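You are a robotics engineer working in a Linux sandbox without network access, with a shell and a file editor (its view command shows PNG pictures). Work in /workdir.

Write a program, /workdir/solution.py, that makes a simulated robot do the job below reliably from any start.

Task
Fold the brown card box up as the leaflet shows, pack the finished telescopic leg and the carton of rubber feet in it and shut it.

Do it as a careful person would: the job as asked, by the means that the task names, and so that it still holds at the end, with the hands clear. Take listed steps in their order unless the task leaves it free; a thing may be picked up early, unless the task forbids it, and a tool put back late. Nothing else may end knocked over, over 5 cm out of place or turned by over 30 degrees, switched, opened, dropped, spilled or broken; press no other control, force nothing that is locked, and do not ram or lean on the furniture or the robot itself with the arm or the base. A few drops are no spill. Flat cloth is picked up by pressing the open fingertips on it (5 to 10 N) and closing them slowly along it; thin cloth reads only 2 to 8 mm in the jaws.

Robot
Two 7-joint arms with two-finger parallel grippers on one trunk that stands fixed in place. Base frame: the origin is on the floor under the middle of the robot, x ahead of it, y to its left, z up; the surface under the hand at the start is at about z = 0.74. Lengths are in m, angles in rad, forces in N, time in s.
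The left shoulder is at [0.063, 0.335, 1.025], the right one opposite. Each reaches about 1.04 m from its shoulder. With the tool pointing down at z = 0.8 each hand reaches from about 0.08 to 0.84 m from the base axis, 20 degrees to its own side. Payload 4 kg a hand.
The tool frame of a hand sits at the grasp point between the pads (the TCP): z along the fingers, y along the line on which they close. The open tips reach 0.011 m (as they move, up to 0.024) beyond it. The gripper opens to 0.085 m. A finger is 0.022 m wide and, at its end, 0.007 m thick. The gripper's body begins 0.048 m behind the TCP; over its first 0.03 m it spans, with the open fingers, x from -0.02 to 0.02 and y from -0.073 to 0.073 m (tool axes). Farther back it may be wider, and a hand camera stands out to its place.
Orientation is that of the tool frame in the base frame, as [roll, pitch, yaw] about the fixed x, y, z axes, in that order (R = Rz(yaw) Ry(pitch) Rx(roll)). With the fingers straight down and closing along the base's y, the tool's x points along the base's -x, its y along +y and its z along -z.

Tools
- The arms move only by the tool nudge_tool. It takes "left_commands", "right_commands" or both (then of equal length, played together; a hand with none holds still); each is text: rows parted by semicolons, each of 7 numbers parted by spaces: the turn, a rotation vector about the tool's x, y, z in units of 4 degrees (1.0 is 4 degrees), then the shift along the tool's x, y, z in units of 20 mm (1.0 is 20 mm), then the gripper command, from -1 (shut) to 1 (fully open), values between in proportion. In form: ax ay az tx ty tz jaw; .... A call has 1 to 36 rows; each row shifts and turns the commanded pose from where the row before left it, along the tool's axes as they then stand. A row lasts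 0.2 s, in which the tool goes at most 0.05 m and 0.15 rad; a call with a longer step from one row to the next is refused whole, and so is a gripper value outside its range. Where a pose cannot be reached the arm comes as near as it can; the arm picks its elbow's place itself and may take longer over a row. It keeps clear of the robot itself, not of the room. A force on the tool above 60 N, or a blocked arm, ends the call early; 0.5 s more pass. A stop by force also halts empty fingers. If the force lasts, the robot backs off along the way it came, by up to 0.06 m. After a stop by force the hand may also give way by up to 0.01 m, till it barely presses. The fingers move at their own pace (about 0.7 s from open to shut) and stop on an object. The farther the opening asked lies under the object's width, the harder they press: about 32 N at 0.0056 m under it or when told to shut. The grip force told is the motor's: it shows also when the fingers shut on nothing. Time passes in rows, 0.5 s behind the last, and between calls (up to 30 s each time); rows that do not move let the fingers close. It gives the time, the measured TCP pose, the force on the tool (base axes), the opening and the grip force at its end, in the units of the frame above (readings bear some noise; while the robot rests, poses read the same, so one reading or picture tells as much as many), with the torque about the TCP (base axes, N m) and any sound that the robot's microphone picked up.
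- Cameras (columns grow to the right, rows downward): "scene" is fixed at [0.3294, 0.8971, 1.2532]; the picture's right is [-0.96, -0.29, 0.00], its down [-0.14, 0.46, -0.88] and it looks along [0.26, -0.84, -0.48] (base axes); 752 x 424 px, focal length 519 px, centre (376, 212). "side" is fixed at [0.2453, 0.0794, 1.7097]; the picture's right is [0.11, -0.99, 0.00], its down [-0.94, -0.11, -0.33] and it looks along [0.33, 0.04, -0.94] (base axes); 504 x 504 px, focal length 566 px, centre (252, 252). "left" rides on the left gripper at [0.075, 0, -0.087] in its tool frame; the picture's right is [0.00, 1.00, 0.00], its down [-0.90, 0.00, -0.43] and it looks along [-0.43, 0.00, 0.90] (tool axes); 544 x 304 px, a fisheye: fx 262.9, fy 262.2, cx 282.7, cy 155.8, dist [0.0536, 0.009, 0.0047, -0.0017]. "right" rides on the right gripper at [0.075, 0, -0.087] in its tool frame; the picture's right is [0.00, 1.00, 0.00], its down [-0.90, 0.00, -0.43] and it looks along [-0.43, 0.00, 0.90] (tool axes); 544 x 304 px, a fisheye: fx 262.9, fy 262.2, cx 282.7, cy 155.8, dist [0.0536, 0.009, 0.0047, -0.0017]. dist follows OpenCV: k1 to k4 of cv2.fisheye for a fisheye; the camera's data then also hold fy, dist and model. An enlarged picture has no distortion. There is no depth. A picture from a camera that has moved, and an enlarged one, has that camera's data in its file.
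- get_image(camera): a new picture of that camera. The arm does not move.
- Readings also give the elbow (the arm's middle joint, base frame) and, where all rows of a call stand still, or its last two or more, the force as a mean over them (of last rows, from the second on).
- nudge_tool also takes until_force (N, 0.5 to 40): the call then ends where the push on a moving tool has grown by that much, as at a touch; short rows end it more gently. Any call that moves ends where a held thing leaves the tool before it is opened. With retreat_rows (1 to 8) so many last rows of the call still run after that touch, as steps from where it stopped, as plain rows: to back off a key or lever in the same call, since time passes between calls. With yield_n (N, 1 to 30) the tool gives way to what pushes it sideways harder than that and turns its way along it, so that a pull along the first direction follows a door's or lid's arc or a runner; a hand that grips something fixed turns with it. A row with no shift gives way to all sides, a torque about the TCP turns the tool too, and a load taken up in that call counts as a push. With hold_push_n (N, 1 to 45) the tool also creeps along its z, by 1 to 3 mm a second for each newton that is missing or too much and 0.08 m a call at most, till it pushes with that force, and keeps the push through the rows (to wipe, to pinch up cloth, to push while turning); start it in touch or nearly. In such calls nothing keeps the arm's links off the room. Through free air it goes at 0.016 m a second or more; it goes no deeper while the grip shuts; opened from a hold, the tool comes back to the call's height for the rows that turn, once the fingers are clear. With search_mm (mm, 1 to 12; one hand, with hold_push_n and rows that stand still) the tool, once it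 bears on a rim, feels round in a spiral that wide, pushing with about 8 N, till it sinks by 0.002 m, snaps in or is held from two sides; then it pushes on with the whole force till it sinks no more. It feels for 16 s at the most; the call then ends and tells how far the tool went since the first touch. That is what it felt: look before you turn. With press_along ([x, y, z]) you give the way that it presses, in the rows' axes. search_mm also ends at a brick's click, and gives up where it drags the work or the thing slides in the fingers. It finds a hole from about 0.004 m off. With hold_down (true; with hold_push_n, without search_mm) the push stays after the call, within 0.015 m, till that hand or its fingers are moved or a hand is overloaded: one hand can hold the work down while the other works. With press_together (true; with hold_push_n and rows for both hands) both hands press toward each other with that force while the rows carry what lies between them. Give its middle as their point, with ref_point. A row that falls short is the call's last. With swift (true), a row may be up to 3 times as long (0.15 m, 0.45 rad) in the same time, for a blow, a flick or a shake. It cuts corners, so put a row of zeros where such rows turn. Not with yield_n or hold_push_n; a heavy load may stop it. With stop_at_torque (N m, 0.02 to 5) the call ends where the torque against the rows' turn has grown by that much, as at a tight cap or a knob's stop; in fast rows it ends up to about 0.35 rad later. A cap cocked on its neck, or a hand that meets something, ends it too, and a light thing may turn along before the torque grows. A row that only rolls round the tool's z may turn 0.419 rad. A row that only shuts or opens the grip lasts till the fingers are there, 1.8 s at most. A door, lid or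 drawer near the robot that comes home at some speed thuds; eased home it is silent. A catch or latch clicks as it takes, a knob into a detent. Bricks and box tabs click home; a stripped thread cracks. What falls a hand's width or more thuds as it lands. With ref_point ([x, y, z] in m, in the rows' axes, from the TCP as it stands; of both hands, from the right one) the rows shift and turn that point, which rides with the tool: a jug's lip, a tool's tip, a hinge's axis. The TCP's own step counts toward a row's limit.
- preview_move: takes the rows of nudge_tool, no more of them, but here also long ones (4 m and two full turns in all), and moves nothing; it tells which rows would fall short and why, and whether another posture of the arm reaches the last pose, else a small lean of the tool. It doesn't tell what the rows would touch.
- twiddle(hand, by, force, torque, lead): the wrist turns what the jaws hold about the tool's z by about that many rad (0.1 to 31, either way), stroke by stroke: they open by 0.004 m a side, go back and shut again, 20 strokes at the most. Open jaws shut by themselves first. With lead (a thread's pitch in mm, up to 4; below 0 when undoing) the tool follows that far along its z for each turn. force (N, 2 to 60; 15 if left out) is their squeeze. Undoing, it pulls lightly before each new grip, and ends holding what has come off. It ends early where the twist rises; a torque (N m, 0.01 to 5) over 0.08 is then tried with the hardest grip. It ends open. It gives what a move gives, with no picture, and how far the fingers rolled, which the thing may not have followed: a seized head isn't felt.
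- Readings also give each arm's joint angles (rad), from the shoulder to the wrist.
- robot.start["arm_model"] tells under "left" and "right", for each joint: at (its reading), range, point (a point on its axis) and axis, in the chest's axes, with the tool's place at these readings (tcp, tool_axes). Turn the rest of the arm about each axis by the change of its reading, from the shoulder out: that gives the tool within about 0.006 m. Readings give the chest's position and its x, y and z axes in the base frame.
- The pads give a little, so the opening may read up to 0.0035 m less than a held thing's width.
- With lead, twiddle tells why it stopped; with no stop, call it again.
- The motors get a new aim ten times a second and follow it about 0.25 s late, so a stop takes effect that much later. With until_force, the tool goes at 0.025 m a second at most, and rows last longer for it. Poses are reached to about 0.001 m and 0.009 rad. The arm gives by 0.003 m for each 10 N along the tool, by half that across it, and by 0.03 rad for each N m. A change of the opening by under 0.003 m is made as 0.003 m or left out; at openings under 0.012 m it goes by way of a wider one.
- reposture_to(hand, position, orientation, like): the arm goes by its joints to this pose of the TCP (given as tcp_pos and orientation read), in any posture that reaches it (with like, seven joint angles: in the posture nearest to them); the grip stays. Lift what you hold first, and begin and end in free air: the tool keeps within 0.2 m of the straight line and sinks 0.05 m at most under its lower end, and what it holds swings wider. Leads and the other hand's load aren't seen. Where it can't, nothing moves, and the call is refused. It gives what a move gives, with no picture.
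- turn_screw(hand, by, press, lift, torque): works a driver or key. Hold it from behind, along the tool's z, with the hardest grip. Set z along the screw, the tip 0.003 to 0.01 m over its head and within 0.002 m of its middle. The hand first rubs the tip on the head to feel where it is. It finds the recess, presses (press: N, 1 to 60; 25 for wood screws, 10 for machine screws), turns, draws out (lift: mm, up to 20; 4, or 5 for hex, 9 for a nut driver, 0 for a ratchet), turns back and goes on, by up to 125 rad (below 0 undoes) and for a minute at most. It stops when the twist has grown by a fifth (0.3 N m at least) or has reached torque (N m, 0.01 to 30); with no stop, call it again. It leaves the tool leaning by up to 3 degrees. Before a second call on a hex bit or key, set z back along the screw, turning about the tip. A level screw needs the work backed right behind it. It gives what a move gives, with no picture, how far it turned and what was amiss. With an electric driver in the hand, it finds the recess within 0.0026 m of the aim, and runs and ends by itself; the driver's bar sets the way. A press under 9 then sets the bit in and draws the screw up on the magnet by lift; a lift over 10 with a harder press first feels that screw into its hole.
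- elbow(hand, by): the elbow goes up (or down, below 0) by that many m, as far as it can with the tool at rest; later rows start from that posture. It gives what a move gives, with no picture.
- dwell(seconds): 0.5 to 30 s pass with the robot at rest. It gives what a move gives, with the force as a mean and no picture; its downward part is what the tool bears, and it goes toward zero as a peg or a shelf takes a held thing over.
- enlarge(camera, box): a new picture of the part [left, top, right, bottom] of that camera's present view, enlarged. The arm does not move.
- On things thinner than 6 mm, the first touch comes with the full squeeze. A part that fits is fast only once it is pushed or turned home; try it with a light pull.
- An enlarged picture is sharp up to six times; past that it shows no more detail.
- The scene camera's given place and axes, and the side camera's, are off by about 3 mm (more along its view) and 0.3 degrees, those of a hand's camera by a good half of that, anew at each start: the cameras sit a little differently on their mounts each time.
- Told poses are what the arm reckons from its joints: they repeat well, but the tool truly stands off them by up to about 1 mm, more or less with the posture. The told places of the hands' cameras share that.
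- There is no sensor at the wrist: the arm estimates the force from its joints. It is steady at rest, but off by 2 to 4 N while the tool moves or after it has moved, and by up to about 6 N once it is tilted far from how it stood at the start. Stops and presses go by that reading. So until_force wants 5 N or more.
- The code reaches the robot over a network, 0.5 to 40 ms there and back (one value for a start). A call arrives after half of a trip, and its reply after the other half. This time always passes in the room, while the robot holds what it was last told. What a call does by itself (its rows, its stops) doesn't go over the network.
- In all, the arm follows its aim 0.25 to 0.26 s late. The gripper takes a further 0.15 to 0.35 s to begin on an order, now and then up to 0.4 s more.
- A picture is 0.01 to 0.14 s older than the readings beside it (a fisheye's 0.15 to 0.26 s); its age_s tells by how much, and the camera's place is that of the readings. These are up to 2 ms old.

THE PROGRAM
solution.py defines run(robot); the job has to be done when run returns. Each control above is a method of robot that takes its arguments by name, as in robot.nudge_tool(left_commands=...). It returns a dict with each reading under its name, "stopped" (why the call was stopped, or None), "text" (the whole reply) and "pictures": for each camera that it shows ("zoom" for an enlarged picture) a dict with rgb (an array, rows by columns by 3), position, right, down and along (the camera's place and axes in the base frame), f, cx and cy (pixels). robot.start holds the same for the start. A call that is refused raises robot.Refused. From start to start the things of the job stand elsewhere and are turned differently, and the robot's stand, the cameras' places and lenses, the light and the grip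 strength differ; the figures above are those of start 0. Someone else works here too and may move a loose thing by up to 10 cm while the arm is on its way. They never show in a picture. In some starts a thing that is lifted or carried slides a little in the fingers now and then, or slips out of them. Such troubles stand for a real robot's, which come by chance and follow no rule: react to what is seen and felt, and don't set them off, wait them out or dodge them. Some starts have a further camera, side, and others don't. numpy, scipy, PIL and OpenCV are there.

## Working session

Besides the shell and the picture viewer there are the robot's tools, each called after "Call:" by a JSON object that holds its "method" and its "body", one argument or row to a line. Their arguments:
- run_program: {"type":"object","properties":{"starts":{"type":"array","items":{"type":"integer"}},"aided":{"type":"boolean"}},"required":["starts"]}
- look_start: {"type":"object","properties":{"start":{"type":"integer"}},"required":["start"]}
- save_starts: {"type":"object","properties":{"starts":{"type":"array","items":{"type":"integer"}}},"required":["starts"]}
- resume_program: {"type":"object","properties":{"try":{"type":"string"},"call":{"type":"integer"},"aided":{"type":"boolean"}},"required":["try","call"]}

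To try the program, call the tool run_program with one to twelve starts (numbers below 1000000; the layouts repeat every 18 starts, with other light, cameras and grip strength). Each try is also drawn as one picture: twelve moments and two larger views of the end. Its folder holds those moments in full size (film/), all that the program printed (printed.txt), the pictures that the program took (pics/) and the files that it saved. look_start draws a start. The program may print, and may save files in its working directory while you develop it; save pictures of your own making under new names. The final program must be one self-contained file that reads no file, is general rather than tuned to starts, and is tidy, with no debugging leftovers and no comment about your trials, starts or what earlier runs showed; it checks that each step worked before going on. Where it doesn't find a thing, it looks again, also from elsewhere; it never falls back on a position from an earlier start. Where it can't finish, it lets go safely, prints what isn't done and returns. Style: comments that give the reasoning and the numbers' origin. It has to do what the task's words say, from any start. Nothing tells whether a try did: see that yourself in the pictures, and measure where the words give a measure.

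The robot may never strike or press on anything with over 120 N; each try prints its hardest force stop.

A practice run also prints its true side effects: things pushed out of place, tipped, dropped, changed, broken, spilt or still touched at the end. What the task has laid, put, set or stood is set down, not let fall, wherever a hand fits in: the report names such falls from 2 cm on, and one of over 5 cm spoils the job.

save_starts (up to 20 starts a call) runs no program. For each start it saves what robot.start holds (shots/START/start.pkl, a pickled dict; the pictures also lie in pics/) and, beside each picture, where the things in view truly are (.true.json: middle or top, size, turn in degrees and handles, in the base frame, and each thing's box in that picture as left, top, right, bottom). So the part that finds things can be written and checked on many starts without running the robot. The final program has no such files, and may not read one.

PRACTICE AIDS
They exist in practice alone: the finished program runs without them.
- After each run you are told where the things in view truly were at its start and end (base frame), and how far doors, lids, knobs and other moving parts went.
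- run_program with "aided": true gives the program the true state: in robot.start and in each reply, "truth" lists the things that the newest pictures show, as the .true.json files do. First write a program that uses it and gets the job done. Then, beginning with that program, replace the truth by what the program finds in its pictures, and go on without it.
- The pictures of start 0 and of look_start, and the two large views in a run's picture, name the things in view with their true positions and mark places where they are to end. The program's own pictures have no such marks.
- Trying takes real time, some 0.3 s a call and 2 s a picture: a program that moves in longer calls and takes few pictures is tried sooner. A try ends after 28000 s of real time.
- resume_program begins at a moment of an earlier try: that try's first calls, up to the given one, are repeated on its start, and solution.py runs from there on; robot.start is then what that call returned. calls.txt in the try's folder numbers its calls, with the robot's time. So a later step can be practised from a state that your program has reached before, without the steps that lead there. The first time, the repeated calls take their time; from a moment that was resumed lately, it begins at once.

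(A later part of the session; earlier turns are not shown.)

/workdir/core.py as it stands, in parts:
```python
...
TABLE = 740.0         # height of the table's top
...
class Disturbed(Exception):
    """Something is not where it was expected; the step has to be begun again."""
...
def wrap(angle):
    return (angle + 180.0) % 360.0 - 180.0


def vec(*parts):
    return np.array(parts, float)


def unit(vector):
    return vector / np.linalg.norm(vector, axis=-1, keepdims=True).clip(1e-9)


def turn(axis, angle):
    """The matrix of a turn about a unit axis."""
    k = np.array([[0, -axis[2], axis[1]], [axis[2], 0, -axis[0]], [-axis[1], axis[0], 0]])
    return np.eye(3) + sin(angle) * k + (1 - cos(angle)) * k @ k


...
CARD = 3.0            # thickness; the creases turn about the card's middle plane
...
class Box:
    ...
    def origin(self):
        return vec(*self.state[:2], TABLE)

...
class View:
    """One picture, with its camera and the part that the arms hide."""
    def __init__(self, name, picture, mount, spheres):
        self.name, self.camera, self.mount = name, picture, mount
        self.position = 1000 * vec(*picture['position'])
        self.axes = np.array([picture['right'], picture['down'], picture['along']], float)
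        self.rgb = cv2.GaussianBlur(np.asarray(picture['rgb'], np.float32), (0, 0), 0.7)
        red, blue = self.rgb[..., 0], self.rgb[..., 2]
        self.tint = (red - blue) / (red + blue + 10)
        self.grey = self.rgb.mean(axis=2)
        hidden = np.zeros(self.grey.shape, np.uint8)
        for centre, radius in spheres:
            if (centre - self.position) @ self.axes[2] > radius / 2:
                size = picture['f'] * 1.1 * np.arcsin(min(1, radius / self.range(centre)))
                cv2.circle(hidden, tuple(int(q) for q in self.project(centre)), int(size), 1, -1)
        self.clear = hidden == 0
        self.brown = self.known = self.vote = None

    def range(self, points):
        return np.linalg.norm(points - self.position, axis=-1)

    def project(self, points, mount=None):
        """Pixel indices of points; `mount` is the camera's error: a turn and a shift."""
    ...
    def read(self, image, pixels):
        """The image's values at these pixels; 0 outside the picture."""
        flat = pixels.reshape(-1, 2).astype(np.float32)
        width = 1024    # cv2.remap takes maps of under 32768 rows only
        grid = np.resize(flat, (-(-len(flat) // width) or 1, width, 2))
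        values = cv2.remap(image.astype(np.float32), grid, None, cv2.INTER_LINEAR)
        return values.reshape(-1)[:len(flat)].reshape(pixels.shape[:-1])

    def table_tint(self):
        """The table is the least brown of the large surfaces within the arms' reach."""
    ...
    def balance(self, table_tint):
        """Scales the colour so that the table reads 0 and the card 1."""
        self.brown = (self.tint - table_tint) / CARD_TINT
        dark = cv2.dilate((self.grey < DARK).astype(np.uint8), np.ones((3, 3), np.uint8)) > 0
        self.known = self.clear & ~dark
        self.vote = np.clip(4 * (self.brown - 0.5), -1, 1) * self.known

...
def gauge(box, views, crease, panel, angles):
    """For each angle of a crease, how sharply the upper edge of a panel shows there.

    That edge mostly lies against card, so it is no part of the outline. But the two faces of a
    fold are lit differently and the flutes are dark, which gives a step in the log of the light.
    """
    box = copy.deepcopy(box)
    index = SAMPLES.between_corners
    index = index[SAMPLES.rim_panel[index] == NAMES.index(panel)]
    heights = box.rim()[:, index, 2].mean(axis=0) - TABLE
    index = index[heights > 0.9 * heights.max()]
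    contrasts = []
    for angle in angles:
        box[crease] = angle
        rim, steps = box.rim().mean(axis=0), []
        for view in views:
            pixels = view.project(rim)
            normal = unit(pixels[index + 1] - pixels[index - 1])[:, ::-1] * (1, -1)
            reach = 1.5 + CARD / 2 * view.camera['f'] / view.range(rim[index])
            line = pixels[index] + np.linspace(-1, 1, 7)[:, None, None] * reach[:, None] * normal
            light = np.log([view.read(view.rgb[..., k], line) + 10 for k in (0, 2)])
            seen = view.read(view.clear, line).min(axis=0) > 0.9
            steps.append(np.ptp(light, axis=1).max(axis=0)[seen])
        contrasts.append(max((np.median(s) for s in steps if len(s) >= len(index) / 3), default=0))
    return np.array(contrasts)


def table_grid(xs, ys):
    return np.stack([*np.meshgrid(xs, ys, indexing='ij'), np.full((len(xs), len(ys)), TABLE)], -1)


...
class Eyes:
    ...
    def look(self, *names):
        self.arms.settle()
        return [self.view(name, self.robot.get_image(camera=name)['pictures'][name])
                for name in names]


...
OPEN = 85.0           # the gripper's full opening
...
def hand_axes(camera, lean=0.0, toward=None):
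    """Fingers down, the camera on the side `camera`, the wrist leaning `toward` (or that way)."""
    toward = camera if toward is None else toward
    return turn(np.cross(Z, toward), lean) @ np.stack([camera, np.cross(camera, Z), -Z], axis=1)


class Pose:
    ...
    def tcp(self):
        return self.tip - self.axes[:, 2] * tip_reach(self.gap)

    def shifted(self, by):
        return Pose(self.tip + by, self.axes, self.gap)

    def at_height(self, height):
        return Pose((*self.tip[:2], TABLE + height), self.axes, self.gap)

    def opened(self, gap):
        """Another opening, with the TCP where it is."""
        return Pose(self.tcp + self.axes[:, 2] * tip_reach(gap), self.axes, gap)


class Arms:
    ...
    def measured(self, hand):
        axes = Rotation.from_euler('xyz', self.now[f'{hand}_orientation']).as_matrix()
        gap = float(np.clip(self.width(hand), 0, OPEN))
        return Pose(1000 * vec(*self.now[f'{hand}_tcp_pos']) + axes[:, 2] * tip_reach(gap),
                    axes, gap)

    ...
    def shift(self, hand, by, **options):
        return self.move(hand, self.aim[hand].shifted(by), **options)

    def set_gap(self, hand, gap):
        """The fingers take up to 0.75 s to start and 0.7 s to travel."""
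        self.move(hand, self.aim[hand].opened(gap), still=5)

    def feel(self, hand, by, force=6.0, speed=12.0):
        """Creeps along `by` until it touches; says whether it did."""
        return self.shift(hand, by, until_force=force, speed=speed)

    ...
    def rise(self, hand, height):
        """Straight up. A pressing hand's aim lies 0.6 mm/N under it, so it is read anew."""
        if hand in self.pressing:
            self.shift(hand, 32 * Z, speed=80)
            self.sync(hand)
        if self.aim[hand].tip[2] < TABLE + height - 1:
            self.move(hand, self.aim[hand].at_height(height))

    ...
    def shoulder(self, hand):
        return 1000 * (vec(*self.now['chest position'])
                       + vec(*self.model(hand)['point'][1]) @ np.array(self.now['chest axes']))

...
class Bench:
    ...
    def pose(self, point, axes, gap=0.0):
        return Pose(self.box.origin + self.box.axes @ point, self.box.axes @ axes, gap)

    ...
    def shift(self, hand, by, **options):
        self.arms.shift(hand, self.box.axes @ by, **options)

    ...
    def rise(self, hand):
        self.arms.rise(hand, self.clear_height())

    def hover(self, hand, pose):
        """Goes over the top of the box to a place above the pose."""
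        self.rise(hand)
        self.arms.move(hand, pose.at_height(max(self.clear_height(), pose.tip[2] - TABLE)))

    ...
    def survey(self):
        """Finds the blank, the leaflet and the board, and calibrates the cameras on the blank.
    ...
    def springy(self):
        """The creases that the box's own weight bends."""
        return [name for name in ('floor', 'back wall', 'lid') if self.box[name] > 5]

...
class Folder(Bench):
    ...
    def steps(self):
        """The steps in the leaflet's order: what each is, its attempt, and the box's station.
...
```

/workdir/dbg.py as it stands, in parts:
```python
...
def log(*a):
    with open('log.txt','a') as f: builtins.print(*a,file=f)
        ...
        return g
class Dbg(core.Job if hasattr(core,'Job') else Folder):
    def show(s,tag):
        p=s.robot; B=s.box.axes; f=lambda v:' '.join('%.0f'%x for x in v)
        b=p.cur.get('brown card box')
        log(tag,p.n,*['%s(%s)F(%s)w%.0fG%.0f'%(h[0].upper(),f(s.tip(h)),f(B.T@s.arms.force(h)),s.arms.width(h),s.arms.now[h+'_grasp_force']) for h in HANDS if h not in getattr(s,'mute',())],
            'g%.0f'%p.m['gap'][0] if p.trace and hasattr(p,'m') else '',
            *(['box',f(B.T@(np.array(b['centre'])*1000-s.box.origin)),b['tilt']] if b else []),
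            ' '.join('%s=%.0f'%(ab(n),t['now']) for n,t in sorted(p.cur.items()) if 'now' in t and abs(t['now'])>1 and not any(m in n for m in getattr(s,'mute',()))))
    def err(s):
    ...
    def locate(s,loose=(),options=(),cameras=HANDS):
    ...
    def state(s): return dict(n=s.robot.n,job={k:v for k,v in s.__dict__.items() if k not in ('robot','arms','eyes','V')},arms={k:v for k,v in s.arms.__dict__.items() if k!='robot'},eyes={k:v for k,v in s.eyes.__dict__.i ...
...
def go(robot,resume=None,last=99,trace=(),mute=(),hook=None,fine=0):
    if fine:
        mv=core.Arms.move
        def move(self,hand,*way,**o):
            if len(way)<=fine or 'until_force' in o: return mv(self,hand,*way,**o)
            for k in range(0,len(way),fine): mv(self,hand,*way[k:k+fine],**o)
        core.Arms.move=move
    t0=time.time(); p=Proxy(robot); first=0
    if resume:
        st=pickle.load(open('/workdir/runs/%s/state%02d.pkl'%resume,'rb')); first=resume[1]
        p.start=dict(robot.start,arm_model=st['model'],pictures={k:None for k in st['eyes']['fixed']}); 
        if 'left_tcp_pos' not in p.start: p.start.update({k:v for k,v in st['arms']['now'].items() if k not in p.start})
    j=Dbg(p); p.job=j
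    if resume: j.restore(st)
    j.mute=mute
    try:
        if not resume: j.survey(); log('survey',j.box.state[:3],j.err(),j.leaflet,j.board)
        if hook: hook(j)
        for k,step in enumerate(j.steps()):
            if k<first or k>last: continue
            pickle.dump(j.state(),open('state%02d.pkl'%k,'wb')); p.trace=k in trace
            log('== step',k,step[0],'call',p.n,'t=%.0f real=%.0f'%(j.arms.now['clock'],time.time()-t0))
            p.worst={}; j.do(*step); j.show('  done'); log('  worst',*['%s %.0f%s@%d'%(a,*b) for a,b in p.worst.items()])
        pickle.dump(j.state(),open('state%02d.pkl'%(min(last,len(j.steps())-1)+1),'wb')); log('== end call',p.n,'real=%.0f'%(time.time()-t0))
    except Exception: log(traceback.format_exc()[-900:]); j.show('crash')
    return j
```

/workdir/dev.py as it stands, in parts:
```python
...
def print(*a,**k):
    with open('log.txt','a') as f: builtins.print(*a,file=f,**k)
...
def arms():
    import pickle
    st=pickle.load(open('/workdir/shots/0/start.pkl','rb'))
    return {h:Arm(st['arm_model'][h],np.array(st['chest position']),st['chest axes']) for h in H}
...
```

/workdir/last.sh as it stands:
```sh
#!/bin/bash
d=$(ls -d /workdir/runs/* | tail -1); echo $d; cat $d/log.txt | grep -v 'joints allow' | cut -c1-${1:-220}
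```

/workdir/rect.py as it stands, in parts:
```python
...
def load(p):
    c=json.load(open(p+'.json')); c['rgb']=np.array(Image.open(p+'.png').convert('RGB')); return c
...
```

View /workdir/start0/pics/000_side.png

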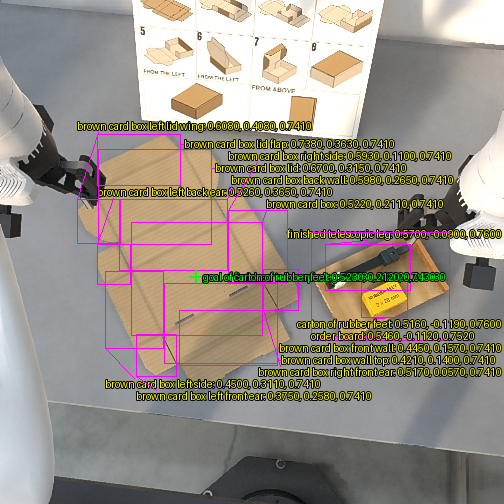

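View /workdir/start0/pics/000_scene.png

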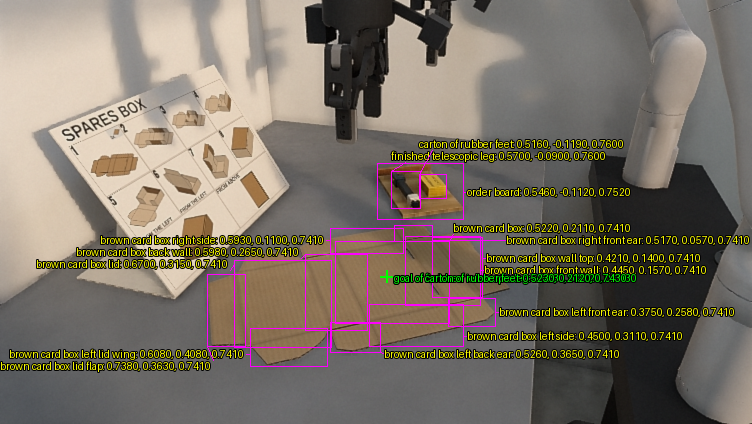

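```bash
cd /workdir; cat > it.py <<'EOF'
"""offline data for item vision"""
import pickle,glob,json,numpy as np,cv2
from core import *
from PIL import Image
np.set_printoptions(precision=1,suppress=True,linewidth=200)
def tdict(t):
    t=t.get('things',t) if isinstance(t,dict) else t
    return {k['name']:k for k in t}
def load041(n):
    L,t0,t1=pickle.load(open(f'/workdir/runs/041_start{n}/survey.pkl','rb'))
    V=[];tints={}
    for name,pic,sph in L:
        v=View(name,pic,np.zeros(6),sph); tints.setdefault(name,v.table_tint()); v.balance(tints[name]); V.append(v)
    T=tdict(t0); T.update(tdict(t1)); return V,T
def rect(v,c,z,span=110,res=0.6):
    xs=np.arange(c[0]+span,c[0]-span,-res); ys=np.arange(c[1]+span,c[1]-span,-res)
    P=table_grid(xs,ys); P[...,2]=z; q=v.project(P)
    return np.stack([v.read(np.asarray(v.camera['rgb'])[...,k],q) for k in range(3)],-1).astype(np.uint8)
EOF
python - <<'EOF'
from it import *
ims=[]
for n in (0,1,2,3,4,5,6,7,9,10,11,12):
    V,T=load041(n); l=T['finished telescopic leg']; c=T['carton of rubber feet']; b=T['order board']
    print(n,{k:l[k] for k in l if k not in('name','box')},c['centre'],c['yaw'],b['yaw'])
    ims.append(rect(V[4],np.array(b['centre'])*1000,762,115,0.7))
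Image.fromarray(np.vstack([np.hstack(ims[k:k+4]) for k in (0,4,8)])).save('v1.png')
EOF
```

```text
0 {'centre': [0.57, -0.09, 0.76], 'size': [0.163, 0.024, 0.022], 'yaw': -58.0, 'tilt': 0, 'foot_top_z': [0.749, 0.771]} [0.516, -0.119, 0.76] -58.0 -148.0
1 {'centre': [0.449, -0.098, 0.76], 'size': [0.163, 0.024, 0.022], 'yaw': 22.0, 'tilt': 0, 'foot_top_z': [0.749, 0.771]} [0.469, -0.157, 0.76] 22.0 -68.0
2 {'centre': [0.588, -0.169, 0.76], 'size': [0.163, 0.024, 0.022], 'yaw': -26.0, 'tilt': 0, 'foot_top_z': [0.749, 0.771]} [0.557, -0.223, 0.76] -26.0 -116.0
3 {'centre': [0.339, -0.197, 0.76], 'size': [0.163, 0.024, 0.022], 'yaw': 91.0, 'tilt': 0, 'foot_top_z': [0.749, 0.771]} [0.401, -0.199, 0.76] 91.0 1.0
4 {'centre': [0.424, -0.157, 0.76], 'size': [0.163, 0.024, 0.022], 'yaw': 75.0, 'tilt': 0, 'foot_top_z': [0.749, 0.771]} [0.483, -0.177, 0.76] 75.0 -15.0
5 {'centre': [0.399, -0.071, 0.76], 'size': [0.163, 0.024, 0.022], 'yaw': 1.0, 'tilt': 0, 'foot_top_z': [0.749, 0.771]} [0.397, -0.133, 0.76] 1.0 -89.0
6 {'centre': [0.432, -0.084, 0.76], 'size': [0.163, 0.024, 0.022], 'yaw': 37.0, 'tilt': 0, 'foot_top_z': [0.749, 0.771]} [0.465, -0.136, 0.76] 37.0 -53.0
7 {'centre': [0.385, -0.185, 0.76], 'size': [0.163, 0.024, 0.022], 'yaw': -99.0, 'tilt': 0, 'foot_top_z': [0.749, 0.771]} [0.324, -0.172, 0.76] -99.0 171.0
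9 {'centre': [0.283, -0.127, 0.76], 'size': [0.163, 0.024, 0.022], 'yaw': 113.0, 'tilt': 0, 'foot_top_z': [0.749, 0.771]} [0.342, -0.106, 0.76] 113.0 23.0
10 {'centre': [0.377, -0.178, 0.76], 'size': [0.163, 0.024, 0.022], 'yaw': 128.0, 'tilt': 0, 'foot_top_z': [0.749, 0.771]} [0.429, -0.143, 0.76] 128.0 38.0
11 {'centre': [0.445, -0.154, 0.76], 'size': [0.163, 0.024, 0.022], 'yaw': -74.0, 'tilt': 0, 'foot_top_z': [0.749, 0.771]} [0.385, -0.167, 0.76] -73.0 -163.0
12 {'centre': [0.457, -0.14, 0.76], 'size': [0.163, 0.024, 0.022], 'yaw': -66.0, 'tilt': 0, 'foot_top_z': [0.749, 0.771]} [0.399, -0.162, 0.76] -66.0 -156.0
```

View /workdir/v1.png

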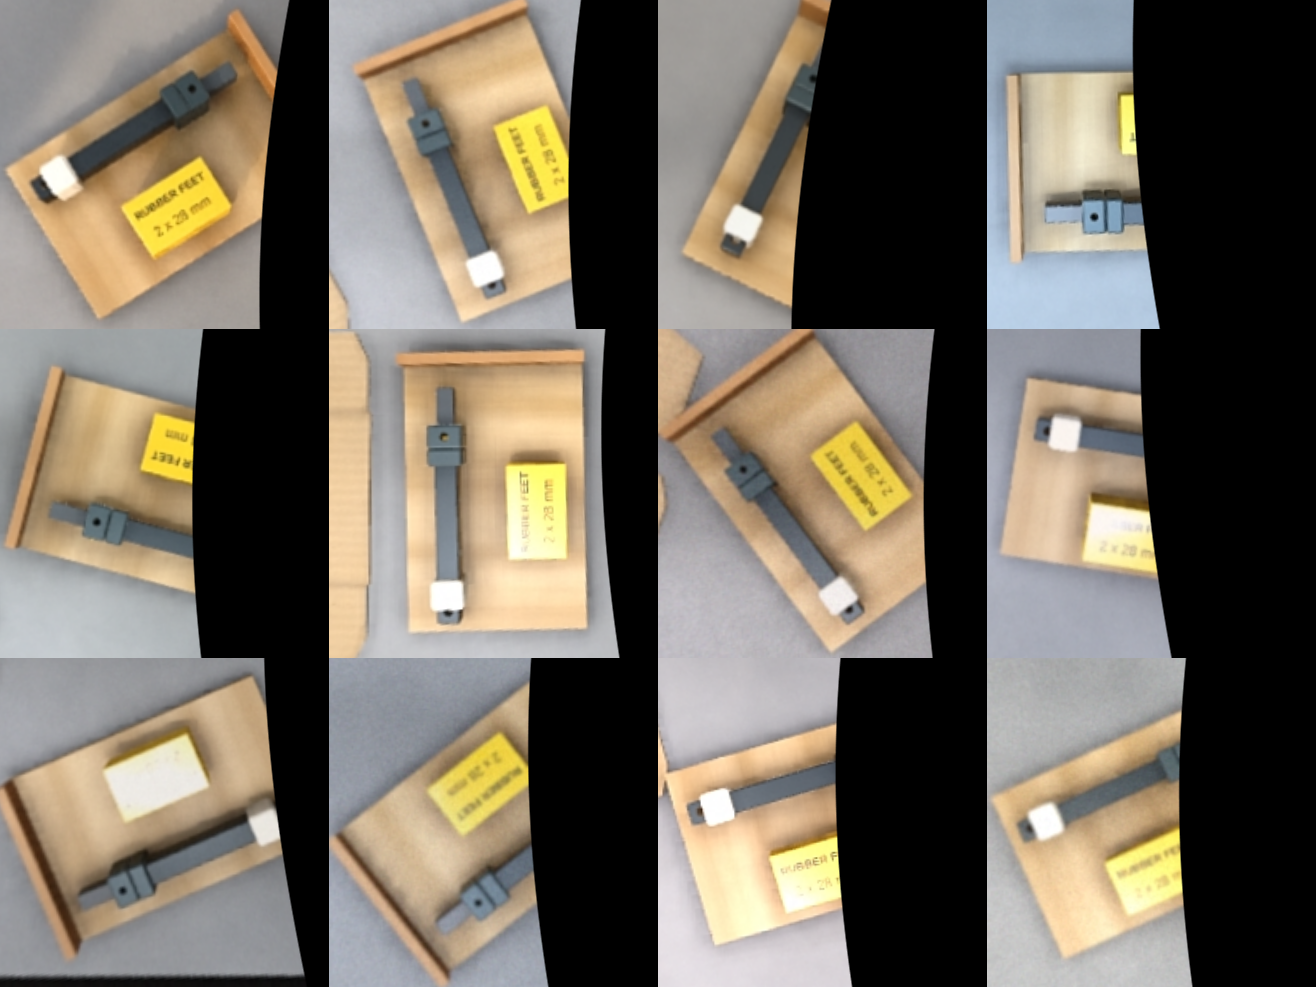

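```bash
cd /workdir; cat > src/p2b_items.py <<'EOF'


# --------------------------------------------------------------------------------------------
# The things to pack. Each is a row of blocks: found by its colours, then fitted by its edges.
# --------------------------------------------------------------------------------------------

# Along the thing from, to; width, height, colour. Measured in the pictures, like the box.
LEG = ((-81.5, -58, 11, 11, 'dark'), (-58, -32, 24, 22, 'dark'), (-32, 51, 15.5, 15.5, 'dark'),
       (51, 73, 22, 22, 'white'), (73, 81.5, 15.5, 15.5, 'dark'))
CARTON = ((-32, 32, 40, 23, 'yellow'),)
# Weights of the logs of red, green and blue, and a patch size that the colour does not fill.
COLOURS = {'dark': ((-1, 0, 0), 45), 'white': ((0, 0, 1), 45), 'yellow': ((-1, 2, -1), 75)}
CELL = 3.0            # of the map in which things are sought


def colour_maps(views, grid):
    """How much darker, whiter and more yellow than its surroundings each place of the grid is."""
    maps, count = dict.fromkeys(COLOURS, 0.0), 0
    for view in views:
        pixels = view.project(grid)
        light, seen = view.read(view.light, pixels), view.read(view.clear, pixels) > 0.9
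        for colour, (weights, size) in COLOURS.items():
            image = np.where(seen, light @ weights, 99).astype(np.float32)
            disc = cv2.getStructuringElement(cv2.MORPH_ELLIPSE, (int(size / CELL),) * 2)
            maps[colour] += seen * cv2.morphologyEx(image, cv2.MORPH_TOPHAT, disc).clip(0, 0.8)
        count += seen
    return {colour: total / np.maximum(count, 1.5) for colour, total in maps.items()}


class Item:
    """A thing to pack, and its pose: its middle, its yaw and its pitch."""

    def __init__(self, name, blocks):
        self.name, self.blocks, self.state = name, blocks, np.zeros(5)
        self.height = max(block[3] for block in blocks)
        edges = []      # point, direction, and the normal of a face that shows the edge
        for first, last, width, height, _ in blocks:
            corners = np.array([(first, width / 2, 0), (last, width / 2, 0),
                                (last, -width / 2, 0), (first, -width / 2, 0)])
            for a, b in zip(corners, np.roll(corners, -1, axis=0)):
                along, count = unit(b - a), round(np.linalg.norm(b - a) / 5)
                if along[1] and any(other[2] > width and a[0] in other[:2] for other in blocks):
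                    continue    # this end is inside a thicker block
                for point in np.linspace(a, b, count + 2)[1:-1]:
                    edges += [(point + height / 2 * Z, along, Z),
                              (point - height / 2 * Z, along, np.cross(Z, along))]
        self.edges = np.swapaxes(edges, 0, 1)

    @property
    def middle(self):
        return self.state[:3]

    @property
    def axes(self):
        return Rotation.from_euler('ZY', self.state[3:], degrees=True).as_matrix()

    def sharpness(self, view, states, blur):
        """For each pose, 0 to 1: the mean step in colour across the edges that the view shows."""
        points, along, facing = self.edges @ self.axes.T
        points = points + self.middle
        shown = ((view.position - points) * facing).sum(axis=1) > 0
        normal = unit(view.project(points + along) - view.project(points))[:, ::-1] * (1, -1)
        reach = np.maximum(blur * view.camera['f'] / view.range(points), 1.2)
        step = (normal * reach[:, None])[shown]
        turns = Rotation.from_euler('ZY', states[:, 3:], degrees=True).as_matrix()
        pixels = view.project(self.edges[0, shown] @ turns.swapaxes(1, 2) + states[:, None, :3])
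        contrast = np.linalg.norm(view.read(view.light, pixels + step)
                                  - view.read(view.light, pixels - step), axis=-1)
        seen = view.read(view.clear, pixels + step) * view.read(view.clear, pixels - step) > 0.9
        # Hidden edges count as middling, so that the fit neither seeks nor shuns them.
        return np.where(seen, contrast / (contrast + 0.3), 0.3).mean(axis=1)

    def fit(self, views, free=(1, 1, 1, 1, 0), steps=(4, 2, 1, 0.5)):
        """Climbs to the sharpest pose in ever smaller steps; returns each view's sharpness."""
        moves = np.stack(np.meshgrid(*(np.unique([0, -f, f]) for f in free)), -1).reshape(-1, 5)
        for step in steps:
            for _ in range(4):
                states = self.state + step * moves
                scores = np.array([self.sharpness(view, states, 0.8 * step) for view in views])
                best = scores.sum(axis=0).argmax()
                self.state = states[best]
                if not moves[best].any():
                    break
        return scores[:, best]

    def search(self, views):
        """Seeks the thing on the whole table. Returns the contrast of its faintest block."""
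        grid = table_grid(np.arange(150, 800, CELL), np.arange(-420, 480, CELL)) + 18 * Z
        maps, best = colour_maps(views, grid), 0.0
        offsets = CELL * np.moveaxis(np.mgrid[-28:29, -28:29], 0, -1)
        for yaw in range(0, 360, 6):
            a, b = np.moveaxis(offsets @ turn(Z, yaw)[:2, :2], -1, 0)
            masks = [((first < a) & (a < last) & (abs(b) < width / 2), colour)
                     for first, last, width, _, colour in self.blocks if width * (last - first) > 400]
            means = np.array([cv2.filter2D(maps[colour], -1, mask / mask.sum())
                              for mask, colour in masks])
            score = means.min(axis=0) + 0.5 * means.mean(axis=0)
            if score.max() > best:
                best, cell = score.max(), np.unravel_index(score.argmax(), score.shape)
                self.state, faintest = vec(*grid[cell], yaw, 0), means.min(axis=0)[cell]
        return faintest if best else 0.0
EOF
python - <<'EOF'
import re
p='/workdir/src/p2_vision.py'; s=open(p).read()
s=s.replace("""        self.grey = self.rgb.mean(axis=2)
""","""        self.grey, self.light = self.rgb.mean(axis=2), np.log(self.rgb + 10)
""")
s=s.replace("""        return values.reshape(-1)[:len(flat)].reshape(pixels.shape[:-1])
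""","""        depth = image.shape[2:]
        return values.reshape(-1, *depth)[:len(flat)].reshape(pixels.shape[:-1] + depth)
""")
s=s.replace("""            light = np.log([view.read(view.rgb[..., k], line) + 10 for k in (0, 2)])
            seen = view.read(view.clear, line).min(axis=0) > 0.9
            steps.append(np.ptp(light, axis=1).max(axis=0)[seen])
""","""            seen = view.read(view.clear, line).min(axis=0) > 0.9
            steps.append(np.ptp(view.read(view.light, line), axis=0).max(axis=1)[seen])
""")
open(p,'w').write(s)
EOF
cat > build.sh <<'EOF'
#!/bin/bash
cd /workdir; cat src/p1_model.py src/p2_vision.py src/p2b_items.py src/p3_motion.py src/p4_job.py $(ls src/p5*.py 2>/dev/null) > core.py
EOF
./build.sh; cat > t_items.py <<'EOF'
from it import *
import time
for n in (0,1,2,3,4,5,6,7,9,10,11,12):
    V,T=load041(n); 
    for nm,B in (('finished telescopic leg',LEG),('carton of rubber feet',CARTON)):
        t=T[nm]; tr=np.array([*(np.array(t['centre'])*1000),t['yaw']+180,0]); it=Item(nm,B)
        def err():
            d=it.state-tr; d[3]=wrap(d[3]) if B is LEG else wrap(2*d[3])/2; return d
        t0=time.time(); f=it.search([V[4],V[7],V[5]]); e0=err(); t1=time.time(); sc=it.fit([V[4],V[7],V[1]]); t2=time.time()
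        e1=err(); it.state=it.state+[25,25,0,20,0]; sw=it.fit([V[4],V[7],V[1]],free=(.2,.2,0,.2,0))
        print(n,nm[:3],'%.2f'%f,e0[:4],'->',e1[:4],(sc*100).astype(int),'wrong',(sw*100).astype(int),'%.1f %.2f'%(t1-t0,t2-t1))
EOF
python t_items.py
```

```text
0 fin 0.60 [ 0.  0. -2. -2.] -> [-0.5  1.  -5.5  0.5] [61 58 64] wrong [29 33 30] 1.1 0.08
0 car 0.75 [ 0. -1. -2. -2.] -> [-2. -1.  1.  0.] [58 64 59] wrong [38 32 40] 0.4 0.05
1 fin 0.57 [ 1.  2. -2.  2.] -> [ 0.   0.5 -9.5  0. ] [54 45 46] wrong [28 24 28] 0.8 0.08
1 car 0.50 [ 2. -2. -2.  2.] -> [ 0.   0.5 -2.   0. ] [54 59 52] wrong [20 15 25] 0.3 0.05
2 fin 0.47 [-3.  4. -2. -4.] -> [  2.   -0.5 -16.5  -0.5] [48 48 59] wrong [25 26 22] 0.8 0.10
2 car 0.45 [ 1.  1. -2.  2.] -> [  1.5  -3.  -13.   -0.5] [29 54 50] wrong [32 29 30] 0.3 0.05
3 fin 0.40 [ 0. -1. -2. -1.] -> [-4. -2. -7. -1.] [44 59 29] wrong [32 33 26] 0.8 0.06
3 car 0.55 [-5. -5. -2. -1.] -> [-1.5 -0.5 -2.   0. ] [40 69 65] wrong [29 31 23] 0.3 0.04
4 fin 0.55 [-1. -2. -2. -3.] -> [-1. -1. -7.  0.] [39 61 56] wrong [29 29 30] 1.1 0.10
4 car 0.62 [ 0.  0. -2. -3.] -> [ 0.   0.  -3.5 -1. ] [44 63 57] wrong [26 22 22] 0.4 0.06
5 fin 0.53 [-3.  2. -2. -1.] -> [0.5 0.  1.  0. ] [57 42 58] wrong [26 21 25] 1.4 0.12
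5 car 0.38 [-1. -2. -2. -1.] -> [-2.  -0.5 -1.   0. ] [64 61 56] wrong [18 18 21] 0.5 0.07
6 fin 0.49 [-6.  0. -2. -1.] -> [ 1.   0.  12.  -0.5] [47 52 55] wrong [29 29 31] 1.3 0.17
6 car 0.52 [ 3.  4. -2. -1.] -> [ 0.5  2.5  6.  -0.5] [56 63 48] wrong [25 25 27] 0.5 0.08
7 fin 0.48 [-1. -4. -2.  3.] -> [-1.   0.  -3.5 -0.5] [43 63 46] wrong [27 36 31] 1.3 0.10
7 car 0.50 [-3. -8. -2. -9.] -> [-0.5 -0.5 -1.  -0.5] [54 56 30] wrong [14 31 29] 0.5 0.09
9 fin 0.41 [  -1.   25.   -2. -179.] -> [-11.  31.  -8. 178.] [46 33 29] wrong [19 30 29] 1.3 0.14
9 car 0.45 [ 6.  1. -2.  1.] -> [ -1.5   4.  -10.5   0. ] [65 30 29] wrong [20 27 29] 0.5 0.08
10 fin 0.47 [ 1. -2. -2. -2.] -> [-3.5 -1.5 -7.5  2. ] [41 53 40] wrong [29 25 28] 1.3 0.11
10 car 0.51 [ 0. -4. -2.  4.] -> [-1. -1. -2.  1.] [53 63 44] wrong [20 23 21] 0.5 0.07
11 fin 0.46 [ 2.  1. -2.  2.] -> [ 0.  -0.5 -2.5  0.5] [51 64 57] wrong [25 29 28] 1.3 0.09
11 car 0.55 [ 2. -1. -2. -5.] -> [-0.5 -1.   0.5 -0.5] [51 67 56] wrong [23 27 30] 0.5 0.08
12 fin 0.39 [-1. -1. -2.  0.] -> [-1.   0.  -7.5  0.5] [49 56 52] wrong [22 27 23] 1.3 0.09
12 car 0.44 [ 0.  0. -2.  0.] -> [-1.5 -1.  -5.5  0.5] [50 60 44] wrong [26 24 31] 0.5 0.06
```

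```bash
cd /workdir
cat > src/p5_pack.py <<'EOF'


class Job(Folder):
    """Packing, and the order of it all."""

    def __init__(self, robot):
        super().__init__(robot)
        self.leg, self.carton = Item('leg', LEG), Item('carton', CARTON)
        self.taken_at = None    # the pose in which the right hand took what it holds

    def grasp(self, item, gap):
        """The fingers beside the thing's middle, and 3 mm above what it lies on.

        The leg is taken across its tube. The carton is taken by its ends, because in the box
        there is room for the fingers only there. The camera stays away from the shoulder.
        """
        heading = item.state[3] + (0 if item is self.leg else 90)
        heading = self.box.yaw + wrap(2 * (heading - self.box.yaw)) / 2
        tip = item.middle - (item.height / 2 - 3) * Z
        return Pose(tip, hand_axes(turn(Z, heading) @ X), self.width(item)).opened(gap)

    def width(self, item):
        return 15.5 if item is self.leg else 64.0

    def find(self, item):
        """Looks from one place after another, and closely from two sides where it seems to be."""
        x, y = self.box.origin[:2]
        for lookout in ((520, -150), (400, -200), (620, -200), (x + 60, y - 130), (x + 30, y)):
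            self.hover('right', Pose((*lookout, TABLE + 260), hand_axes(X), OPEN))
            if item.search(self.eyes.look('right', *self.eyes.fixed)) < FAINT:
                continue
            above, views = self.grasp(item, OPEN).at_height(140), []
            for side in (-50, 50):
                self.hover('right', above.shifted(side * above.axes[:, 1]))
                views += self.eyes.look('right')
            if item.search(views) > FAINT and item.fit(views).min() > CRISP:
                return
        raise Disturbed(f'the {item.name} is not seen')

    def take(self, item):
        """Looks once more from right above the thing, comes down round it and grips."""
        width = self.width(item)
        gap = min(width + 22, OPEN)
        self.hover('right', self.grasp(item, gap))
        self.arms.move('right', self.grasp(item, gap).shifted(60 * Z))
        if item.fit(self.eyes.look('right'), free=(1, 1, 0, 1, 0)).min() < CRISP:
            raise Disturbed(f'the {item.name} has moved')
        low = self.grasp(item, gap)
        self.arms.move('right', low.shifted(35 * Z), speed=80)
        if self.arms.move('right', low, until_force=6, speed=25):
            if self.arms.measured('right').tcp[2] > low.tcp[2] + 6:
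                raise Disturbed(f'something lies beside the {item.name}')
            self.arms.shift('right', 2 * Z)
        self.taken_at = self.arms.aim['right']
        self.arms.set_gap('right', width - 7)       # 5.6 mm under the width gives the full grip
        if abs(self.arms.width('right') - width + 1.5) > 3.5:
            raise Disturbed(f'the {item.name} is not between the fingers')

    def bring(self, item, middle, yaw, **options):
        """Moves the held thing, level, to this pose."""
        hand, turned = self.arms.aim['right'], turn(Z, yaw) @ item.axes.T
        stopped = self.arms.move('right', Pose(middle + turned @ (hand.tip - item.middle),
                                               turned @ hand.axes, hand.gap), **options)
        item.state = vec(*middle, yaw, 0)
        return stopped

    def regard(self, item, views):
        """Sees how the held thing sits now; it may have slid or swung in the fingers."""
        if item.fit(views, free=(1, 1, 1, 0.5, 1), steps=(5, 3, 1.5, 0.7))[0] < CRISP:
            raise Disturbed(f'the {item.name} has shifted in the fingers')

    def stow(self, item, u):
        """Carries the thing low, lifts it over the wall and sets it down along the box."""
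        def at(point, bottom):
            return vec(*point[:2], TABLE + bottom + item.height / 2)

        yaw = item.state[3] + wrap(2 * (self.box.yaw + 90 - item.state[3])) / 2
        # The board's rail and the other thing are 32 mm high, the box's walls under 60. Within
        # 210 mm of the box's middle the leg could touch a corner.
        away = item.middle - self.box.origin
        near = self.box.origin + unit(away) * min(210, np.linalg.norm(away))
        self.bring(item, at(item.middle, 42), item.state[3], speed=60)
        self.bring(item, at(near, 42), yaw, speed=100)
        self.regard(item, self.eyes.look('right'))
        self.bring(item, at(near, 68), yaw, speed=60)
        self.bring(item, at(self.box.origin, 68), yaw, speed=100)
        self.regard(item, self.locate(self.springy(), cameras=('right', 'left', 'scene')))
        spot, yaw = self.box.origin + self.box.axes @ (u * X), yaw + wrap(2 * (self.box.yaw + 90 - yaw)) / 2
        self.bring(item, at(spot, 68), yaw, speed=60)
        self.bring(item, at(spot, 14), yaw, until_force=8, speed=25)
        if not self.arms.feel('right', -20 * Z, force=5):
            raise Disturbed(f'the {item.name} does not reach the floor')
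        item.state[2] = TABLE + CARD + item.height / 2
        self.arms.set_gap('right', self.width(item) + 12)
        self.taken_at = None
        self.rise('right')

    def packed(self, item):
        """Whether the thing lies on the floor, clear of where the flap and the wings come down."""
        sharp = item.fit(self.locate(self.springy(), cameras=('right', 'left'))[:1], free=(1, 1, 0, 1, 0))
        u, v, _ = ((item.edges[0] @ item.axes.T + item.middle - self.box.origin) @ self.box.axes).T
        return sharp[0] > CRISP and -46 < u.min() and u.max() < 60 and abs(v).max() < 89

    def pack(self, item, u):
        x, y = self.box.origin[:2]
        self.hover('left', Pose((x - 50, y + 260, TABLE + 170), hand_axes(Y)))
        self.find(item)
        self.take(item)
        self.stow(item, u)
        return self.packed(item)

    def steps(self):
        steps = super().steps()
        upright = steps[-1][2]
        return [*steps[:-1], ('leg packed', lambda: self.pack(self.leg, 37), upright),
                ('carton packed', lambda: self.pack(self.carton, -5), upright), steps[-1]]
EOF
python - <<'EOF'
p='/workdir/src/p2b_items.py'; s=open(p).read()
s=s.replace("CELL = 3.0            # of the map in which things are sought\n","CELL = 3.0            # of the map in which things are sought\nFAINT = 0.15\nCRISP = 0.4\n")
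open(p,'w').write(s)
p='/workdir/dbg.py'; s=open(p).read()
s=s.replace("class Dbg(","""INAME={'leg':'finished telescopic leg','carton':'carton of rubber feet'}
JOB=[None]
def itrue(it):
    t=JOB[0].robot.T.get(INAME[it.name]); 
    return np.array([*(np.array(t['centre'])*1000),t['yaw']+180,t['tilt']]) if t else np.zeros(5)
def ierr(it):
    d=it.state-itrue(it); d[3]=wrap(d[3]) if it.name=='leg' else wrap(2*d[3])/2; d[4]=it.state[4]; return d
def dumpv(V): return [(v.name,v.camera,v.mount.copy(),np.packbits(v.clear),JOB[0].eyes.tints[v.name]) for v in V]
def wrapitem(name):
    f=getattr(core.Item,name)
    def g(it,views,*a,**k):
        b=it.state.copy(); r=f(it,views,*a,**k); n=JOB[0].robot.n
        log('  ',it.name,name,n,(np.array(r)*100).astype(int),'true',itrue(it),'err',ierr(it))
        pickle.dump(dict(views=dumpv(views),before=b,after=it.state.copy(),true=itrue(it),name=it.name,a=a,k=k),open('it%03d%s.pkl'%(n,name[0]),'wb')); return r
    setattr(core.Item,name,g)
wrapitem('search'); wrapitem('fit')
class Dbg(""",1)
s=s.replace("j=Dbg(p); p.job=j","j=Dbg(p); p.job=j; JOB[0]=j")
open(p,'w').write(s)
EOF
./build.sh; cat > solution.py <<'EOF'
import sys; sys.path.insert(0,'/workdir')
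from dbg import go
def run(robot): go(robot,resume=('053_start7',13),trace=(13,14),mute=('ear','side','wing','wall top','inner','flap','left'))
EOF
```

```text
(no output)
```

Call:
{"method": "resume_program", "body": {
  "try": "053_start7",
  "call": 413,
  "aided": true
}}

```text
start 7: the program ran to its end; ended at 940 s after 197 calls; force stops 0; side effects: none; picture: runs/054_start7/film.png
truly, at the start (base frame, m): brown card box middle [0.394, 0.157, 0.741], turned -30.0 degrees; finished telescopic leg middle [0.385, -0.185, 0.76], turned -99.0 degrees; brown card box inside top [0.395, 0.158, 0.743], turned -30.0 degrees; carton of rubber feet middle [0.324, -0.172, 0.76], turned -99.0 degrees; order board middle [0.352, -0.186, 0.752], turned 171.0 degrees; brown card box back wall middle [0.441, 0.237, 0.741], turned to -0.0 degrees (shut 90.0, open 0.0); brown card box lid middle [0.485, 0.314, 0.741], turned to -0.0 degrees (shut 90.0, open 0.0); brown card box right front ear middle [0.455, 0.015, 0.741], turned to -0.0 degrees (shut 90.0, open 0.0); brown card box right back ear middle [0.547, 0.175, 0.741], turned to 0.0 degrees (shut 90.0, open 0.0); brown card box right lid wing middle [0.583, 0.261, 0.741], turned to 0.0 degrees (shut 90.0, open 0.0); brown card box lid flap middle [0.526, 0.386, 0.741], turned to 0.0 degrees (shut 90.0, open 0.0); brown card box left lid wing middle [0.389, 0.372, 0.741], turned to 0.0 degrees (shut 90.0, open 0.0); brown card box right side middle [0.501, 0.095, 0.741], turned to -0.0 degrees (shut 90.0, open 0.0); brown card box left back ear middle [0.334, 0.298, 0.741], turned to 0.0 degrees (shut 90.0, open 0.0); brown card box left side middle [0.287, 0.218, 0.741], turned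 to -0.0 degrees (shut 90.0, open 0.0); brown card box inner wall middle [0.318, 0.024, 0.741], turned to 0.0 degrees (shut 90.0, open 0.0)
truly, at the end (base frame, m): brown card box middle [0.386, 0.193, 0.741], turned -50.0 degrees; brown card box left back ear middle [0.391, 0.286, 0.768], turned to 89.5 degrees (shut 90.0, open 0.0); brown card box right side middle [0.449, 0.119, 0.768], turned to 89.5 degrees (shut 90.0, open 0.0); brown card box back wall middle [0.438, 0.237, 0.768], turned to 87.6 degrees (shut 90.0, open 0.0); brown card box left lid wing middle [0.329, 0.266, 0.776], turned to 88.0 degrees (shut 90.0, open 0.0); brown card box wall top middle [0.338, 0.152, 0.795], turned to 85.1 degrees (shut 90.0, open 0.0); brown card box left side middle [0.324, 0.267, 0.768], turned to 89.6 degrees (shut 90.0, open 0.0); brown card box lid middle [0.392, 0.198, 0.795], turned to 91.8 degrees (shut 90.0, open 0.0); brown card box lid flap middle [0.344, 0.157, 0.774], turned to 87.8 degrees (shut 90.0, open 0.0); brown card box front wall middle [0.335, 0.15, 0.768], turned to 89.5 degrees (shut 90.0, open 0.0); brown card box inner wall middle [0.341, 0.155, 0.769], turned to 94.1 degrees (shut 90.0, open 0.0); order board middle [0.352, -0.186, 0.752], turned 171.0 degrees; box leaflet middle [0.813, 0.116, 0.873], turned -78.0 degrees
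truly, parts that move: brown card box back wall turns from 90 (shut) to 0 (open) degrees: -0 at the start, -0.4 to 90.5 on the way, 87.6 at the end; brown card box lid turns from 90 (shut) to 0 (open) degrees: -0 at the start, -0.4 to 91.8 on the way, 91.8 at the end; brown card box right front ear turns from 90 (shut) to 0 (open) degrees: -0 at the start, -34.6 to 150.4 on the way, 89.6 at the end; brown card box right back ear turns from 90 (shut) to 0 (open) degrees: 0 at the start, -34.5 to 150.4 on the way, 89.5 at the end; brown card box right lid wing turns from 90 (shut) to 0 (open) degrees: 0 at the start, 0 to 148.9 on the way, 88 at the end; brown card box lid flap turns from 90 (shut) to 0 (open) degrees: 0 at the start, 0 to 111 on the way, 87.8 at the end; brown card box left lid wing turns from 90 (shut) to 0 (open) degrees: 0 at the start, -0.1 to 150.6 on the way, 88 at the end; brown card box right side turns from 90 (shut) to 0 (open) degrees: -0 at the start, -0 to 148.5 on the way, 89.5 at the end
```

```bash
cd /workdir; ./last.sh 170 | grep -v '^  \. ' | head -80
```

```text
/workdir/runs/054_start7
== step 13 leg packed call 413 t=682 real=0
  loc 419 [333.2 190.    0.9] err [-1.1 -0.1 -0.1] hits 225 1.00 x1 f 33/33
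  loc 430 [380.1 188.5  39.6] err [-1.2 -0.7 -0. ] hits 350 0.89 x1 bw 35/36
   leg search 438 62 true [ 385. -185.  760.   81.    0.] err [ 2. -4. -2.  3.  0.]
   leg search 444 67 true [ 385. -185.  760.   81.    0.] err [-1. -1. -2. -3.  0.]
   leg fit 444 [55 53] true [ 385. -185.  760.   81.    0.] err [ 0.  0. -2.  0.  0.]
   leg fit 448 [53] true [ 385. -185.  760.   81.    0.] err [ 0.5 -0.5 -2.   0.   0. ]
   leg fit 455 [46] true [382. -22. 795. 130.   0.] err [ 1.8  0.1 -5.1 -0.4  1.5]
  loc 461 [379.8 191.4  39.6] err [ 0.4  1.7 -0.1] hits 291 0.92 x1 bw 35/36
   leg fit 461 [41 31 44] true [380. 190. 823. 130.   1.] err [-3.4  2.1 -5.  -2.5 -6.7]
  loc 469 [380.3 190.9  39.7] err [0.5 1.  0. ] hits 218 0.94 x1 bw 36/36
   leg fit 469 [55] true [412. 213. 754. 132.   0.] err [ 0.3 -0.   0.  -0.4  0. ]
  done 469 R(38 -3 179)F(1 0 0)w28G0 g219 box -0 -1 1 0 bw=36 fw=90
  worst gap 164@415 joint 11rj6@421 elbowy -321@439 j6 23@450
== step 14 carton packed call 469 t=757 real=43
   carton search 476 71 true [ 324. -172.  760.   81.    0.] err [ 0.  1. -2.  3.  0.]
   carton search 482 27 true [ 324. -172.  760.   81.    0.] err [ 6. -2. -2.  9.  0.]
   carton fit 482 [57 63] true [ 324. -172.  760.   81.    0.] err [1.  0.5 0.  0.  0. ]
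   carton fit 486 [55] true [ 324. -172.  760.   81.    0.] err [0.5 0.  0.  0.  0. ]
   carton fit 493 [44] true [349. -16. 793. 129.   0.] err [-0.2 -1.7 -1.9 -1.8 -2.2]
  loc 499 [381.  190.1  39.7] err [ 0.4 -0.   0. ] hits 296 0.95 x1 bw 35/36
   carton fit 499 [37 31 47] true [381. 193. 821. 132.   3.] err [-10.6  -1.5 -17.3 -15.5 -27.4]
PRINT carton packed: the carton has shifted in the fingers
  TEXT 509 heard: thud
   carton search 513 65 true [428.  -4. 751.  17.   0.] err [1. 1. 7. 1. 0.]
   carton search 519 77 true [428.  -4. 751.  17.   0.] err [1. 1. 7. 1. 0.]
   carton fit 519 [66 67] true [428.  -4. 751.  17.   0.] err [0.5 1.5 0.  0.5 0. ]
   carton fit 523 [62] true [428.  -4. 751.  17.   0.] err [0.5 1.5 0.  0.5 0. ]
   carton fit 530 [43] true [428.  -3. 793. 309.   0.] err [-3.   2.9 -2.   2.  -1.9]
  loc 536 [380.6 190.   39.6] err [ 0.2  0.2 -0. ] hits 318 0.95 x1 bw 35/36
   carton fit 536 [43 26 35] true [383. 187. 821. 308.   2.] err [-0.6  0.  -1.6  1.3 -1.2]
  loc 544 [381.2 190.3  39.7] err [ 0.8 -0.   0. ] hits 200 0.99 x1 bw 36/36
   carton fit 544 [71] true [378. 186. 754. 308.   0.] err [0.8 0.8 0.5 0.1 0. ]
  done 544 R(-5 -1 179)F(-2 0 -0)w76G0 g273 box -0 -0 1 0 bw=36 fw=90
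  worst gap 156@501 joint 12rj4@489 elbowy -318@480 j6 16@488
== step 15 lid shut call 544 t=841 real=104
  loc 552 [380.3 189.8  39.5] err [-0.2  0.2 -0.1] hits 143 0.94 x1 bw 35/36
  loc 562 [381.  189.6  39.9] err [-0.2 -0.3 -0.1] hits 253 1.00 x1 f 58/59 l 61/62
  STOP 567 stopped in row 2 (left hand): the held thing left the tool; the commanded pose is now the measured one
PRINT lid shut: stopped in row 2 (left hand): the held thing left the tool; the commanded pose is now the measured one
  loc 583 [381.9 191.9  40.5] err [-0.2  0.8  0. ] hits 171 0.96 x1 bw 88/86 l 77/78
  loc 593 [383.1 190.9  40.7] err [ 0.  -0.5 -0. ] hits 346 0.79 x1 f 82/94 l 73/78
  loc 610 [385.5 193.3  40.2] err [-0.4  0.6 -0.1] hits 312 1.00 x1 bw 87/88 f 88/88 l 91/92
  done 610 R(-82 -156 150)F(-0 -1 -0)w0G21  box 0 -1 1 0 bw=88 fw=90 l=92
  worst gap 180@597 joint 23lj4@545 elbowy -211@546 j6 22@567
== end call 610 real=174
```

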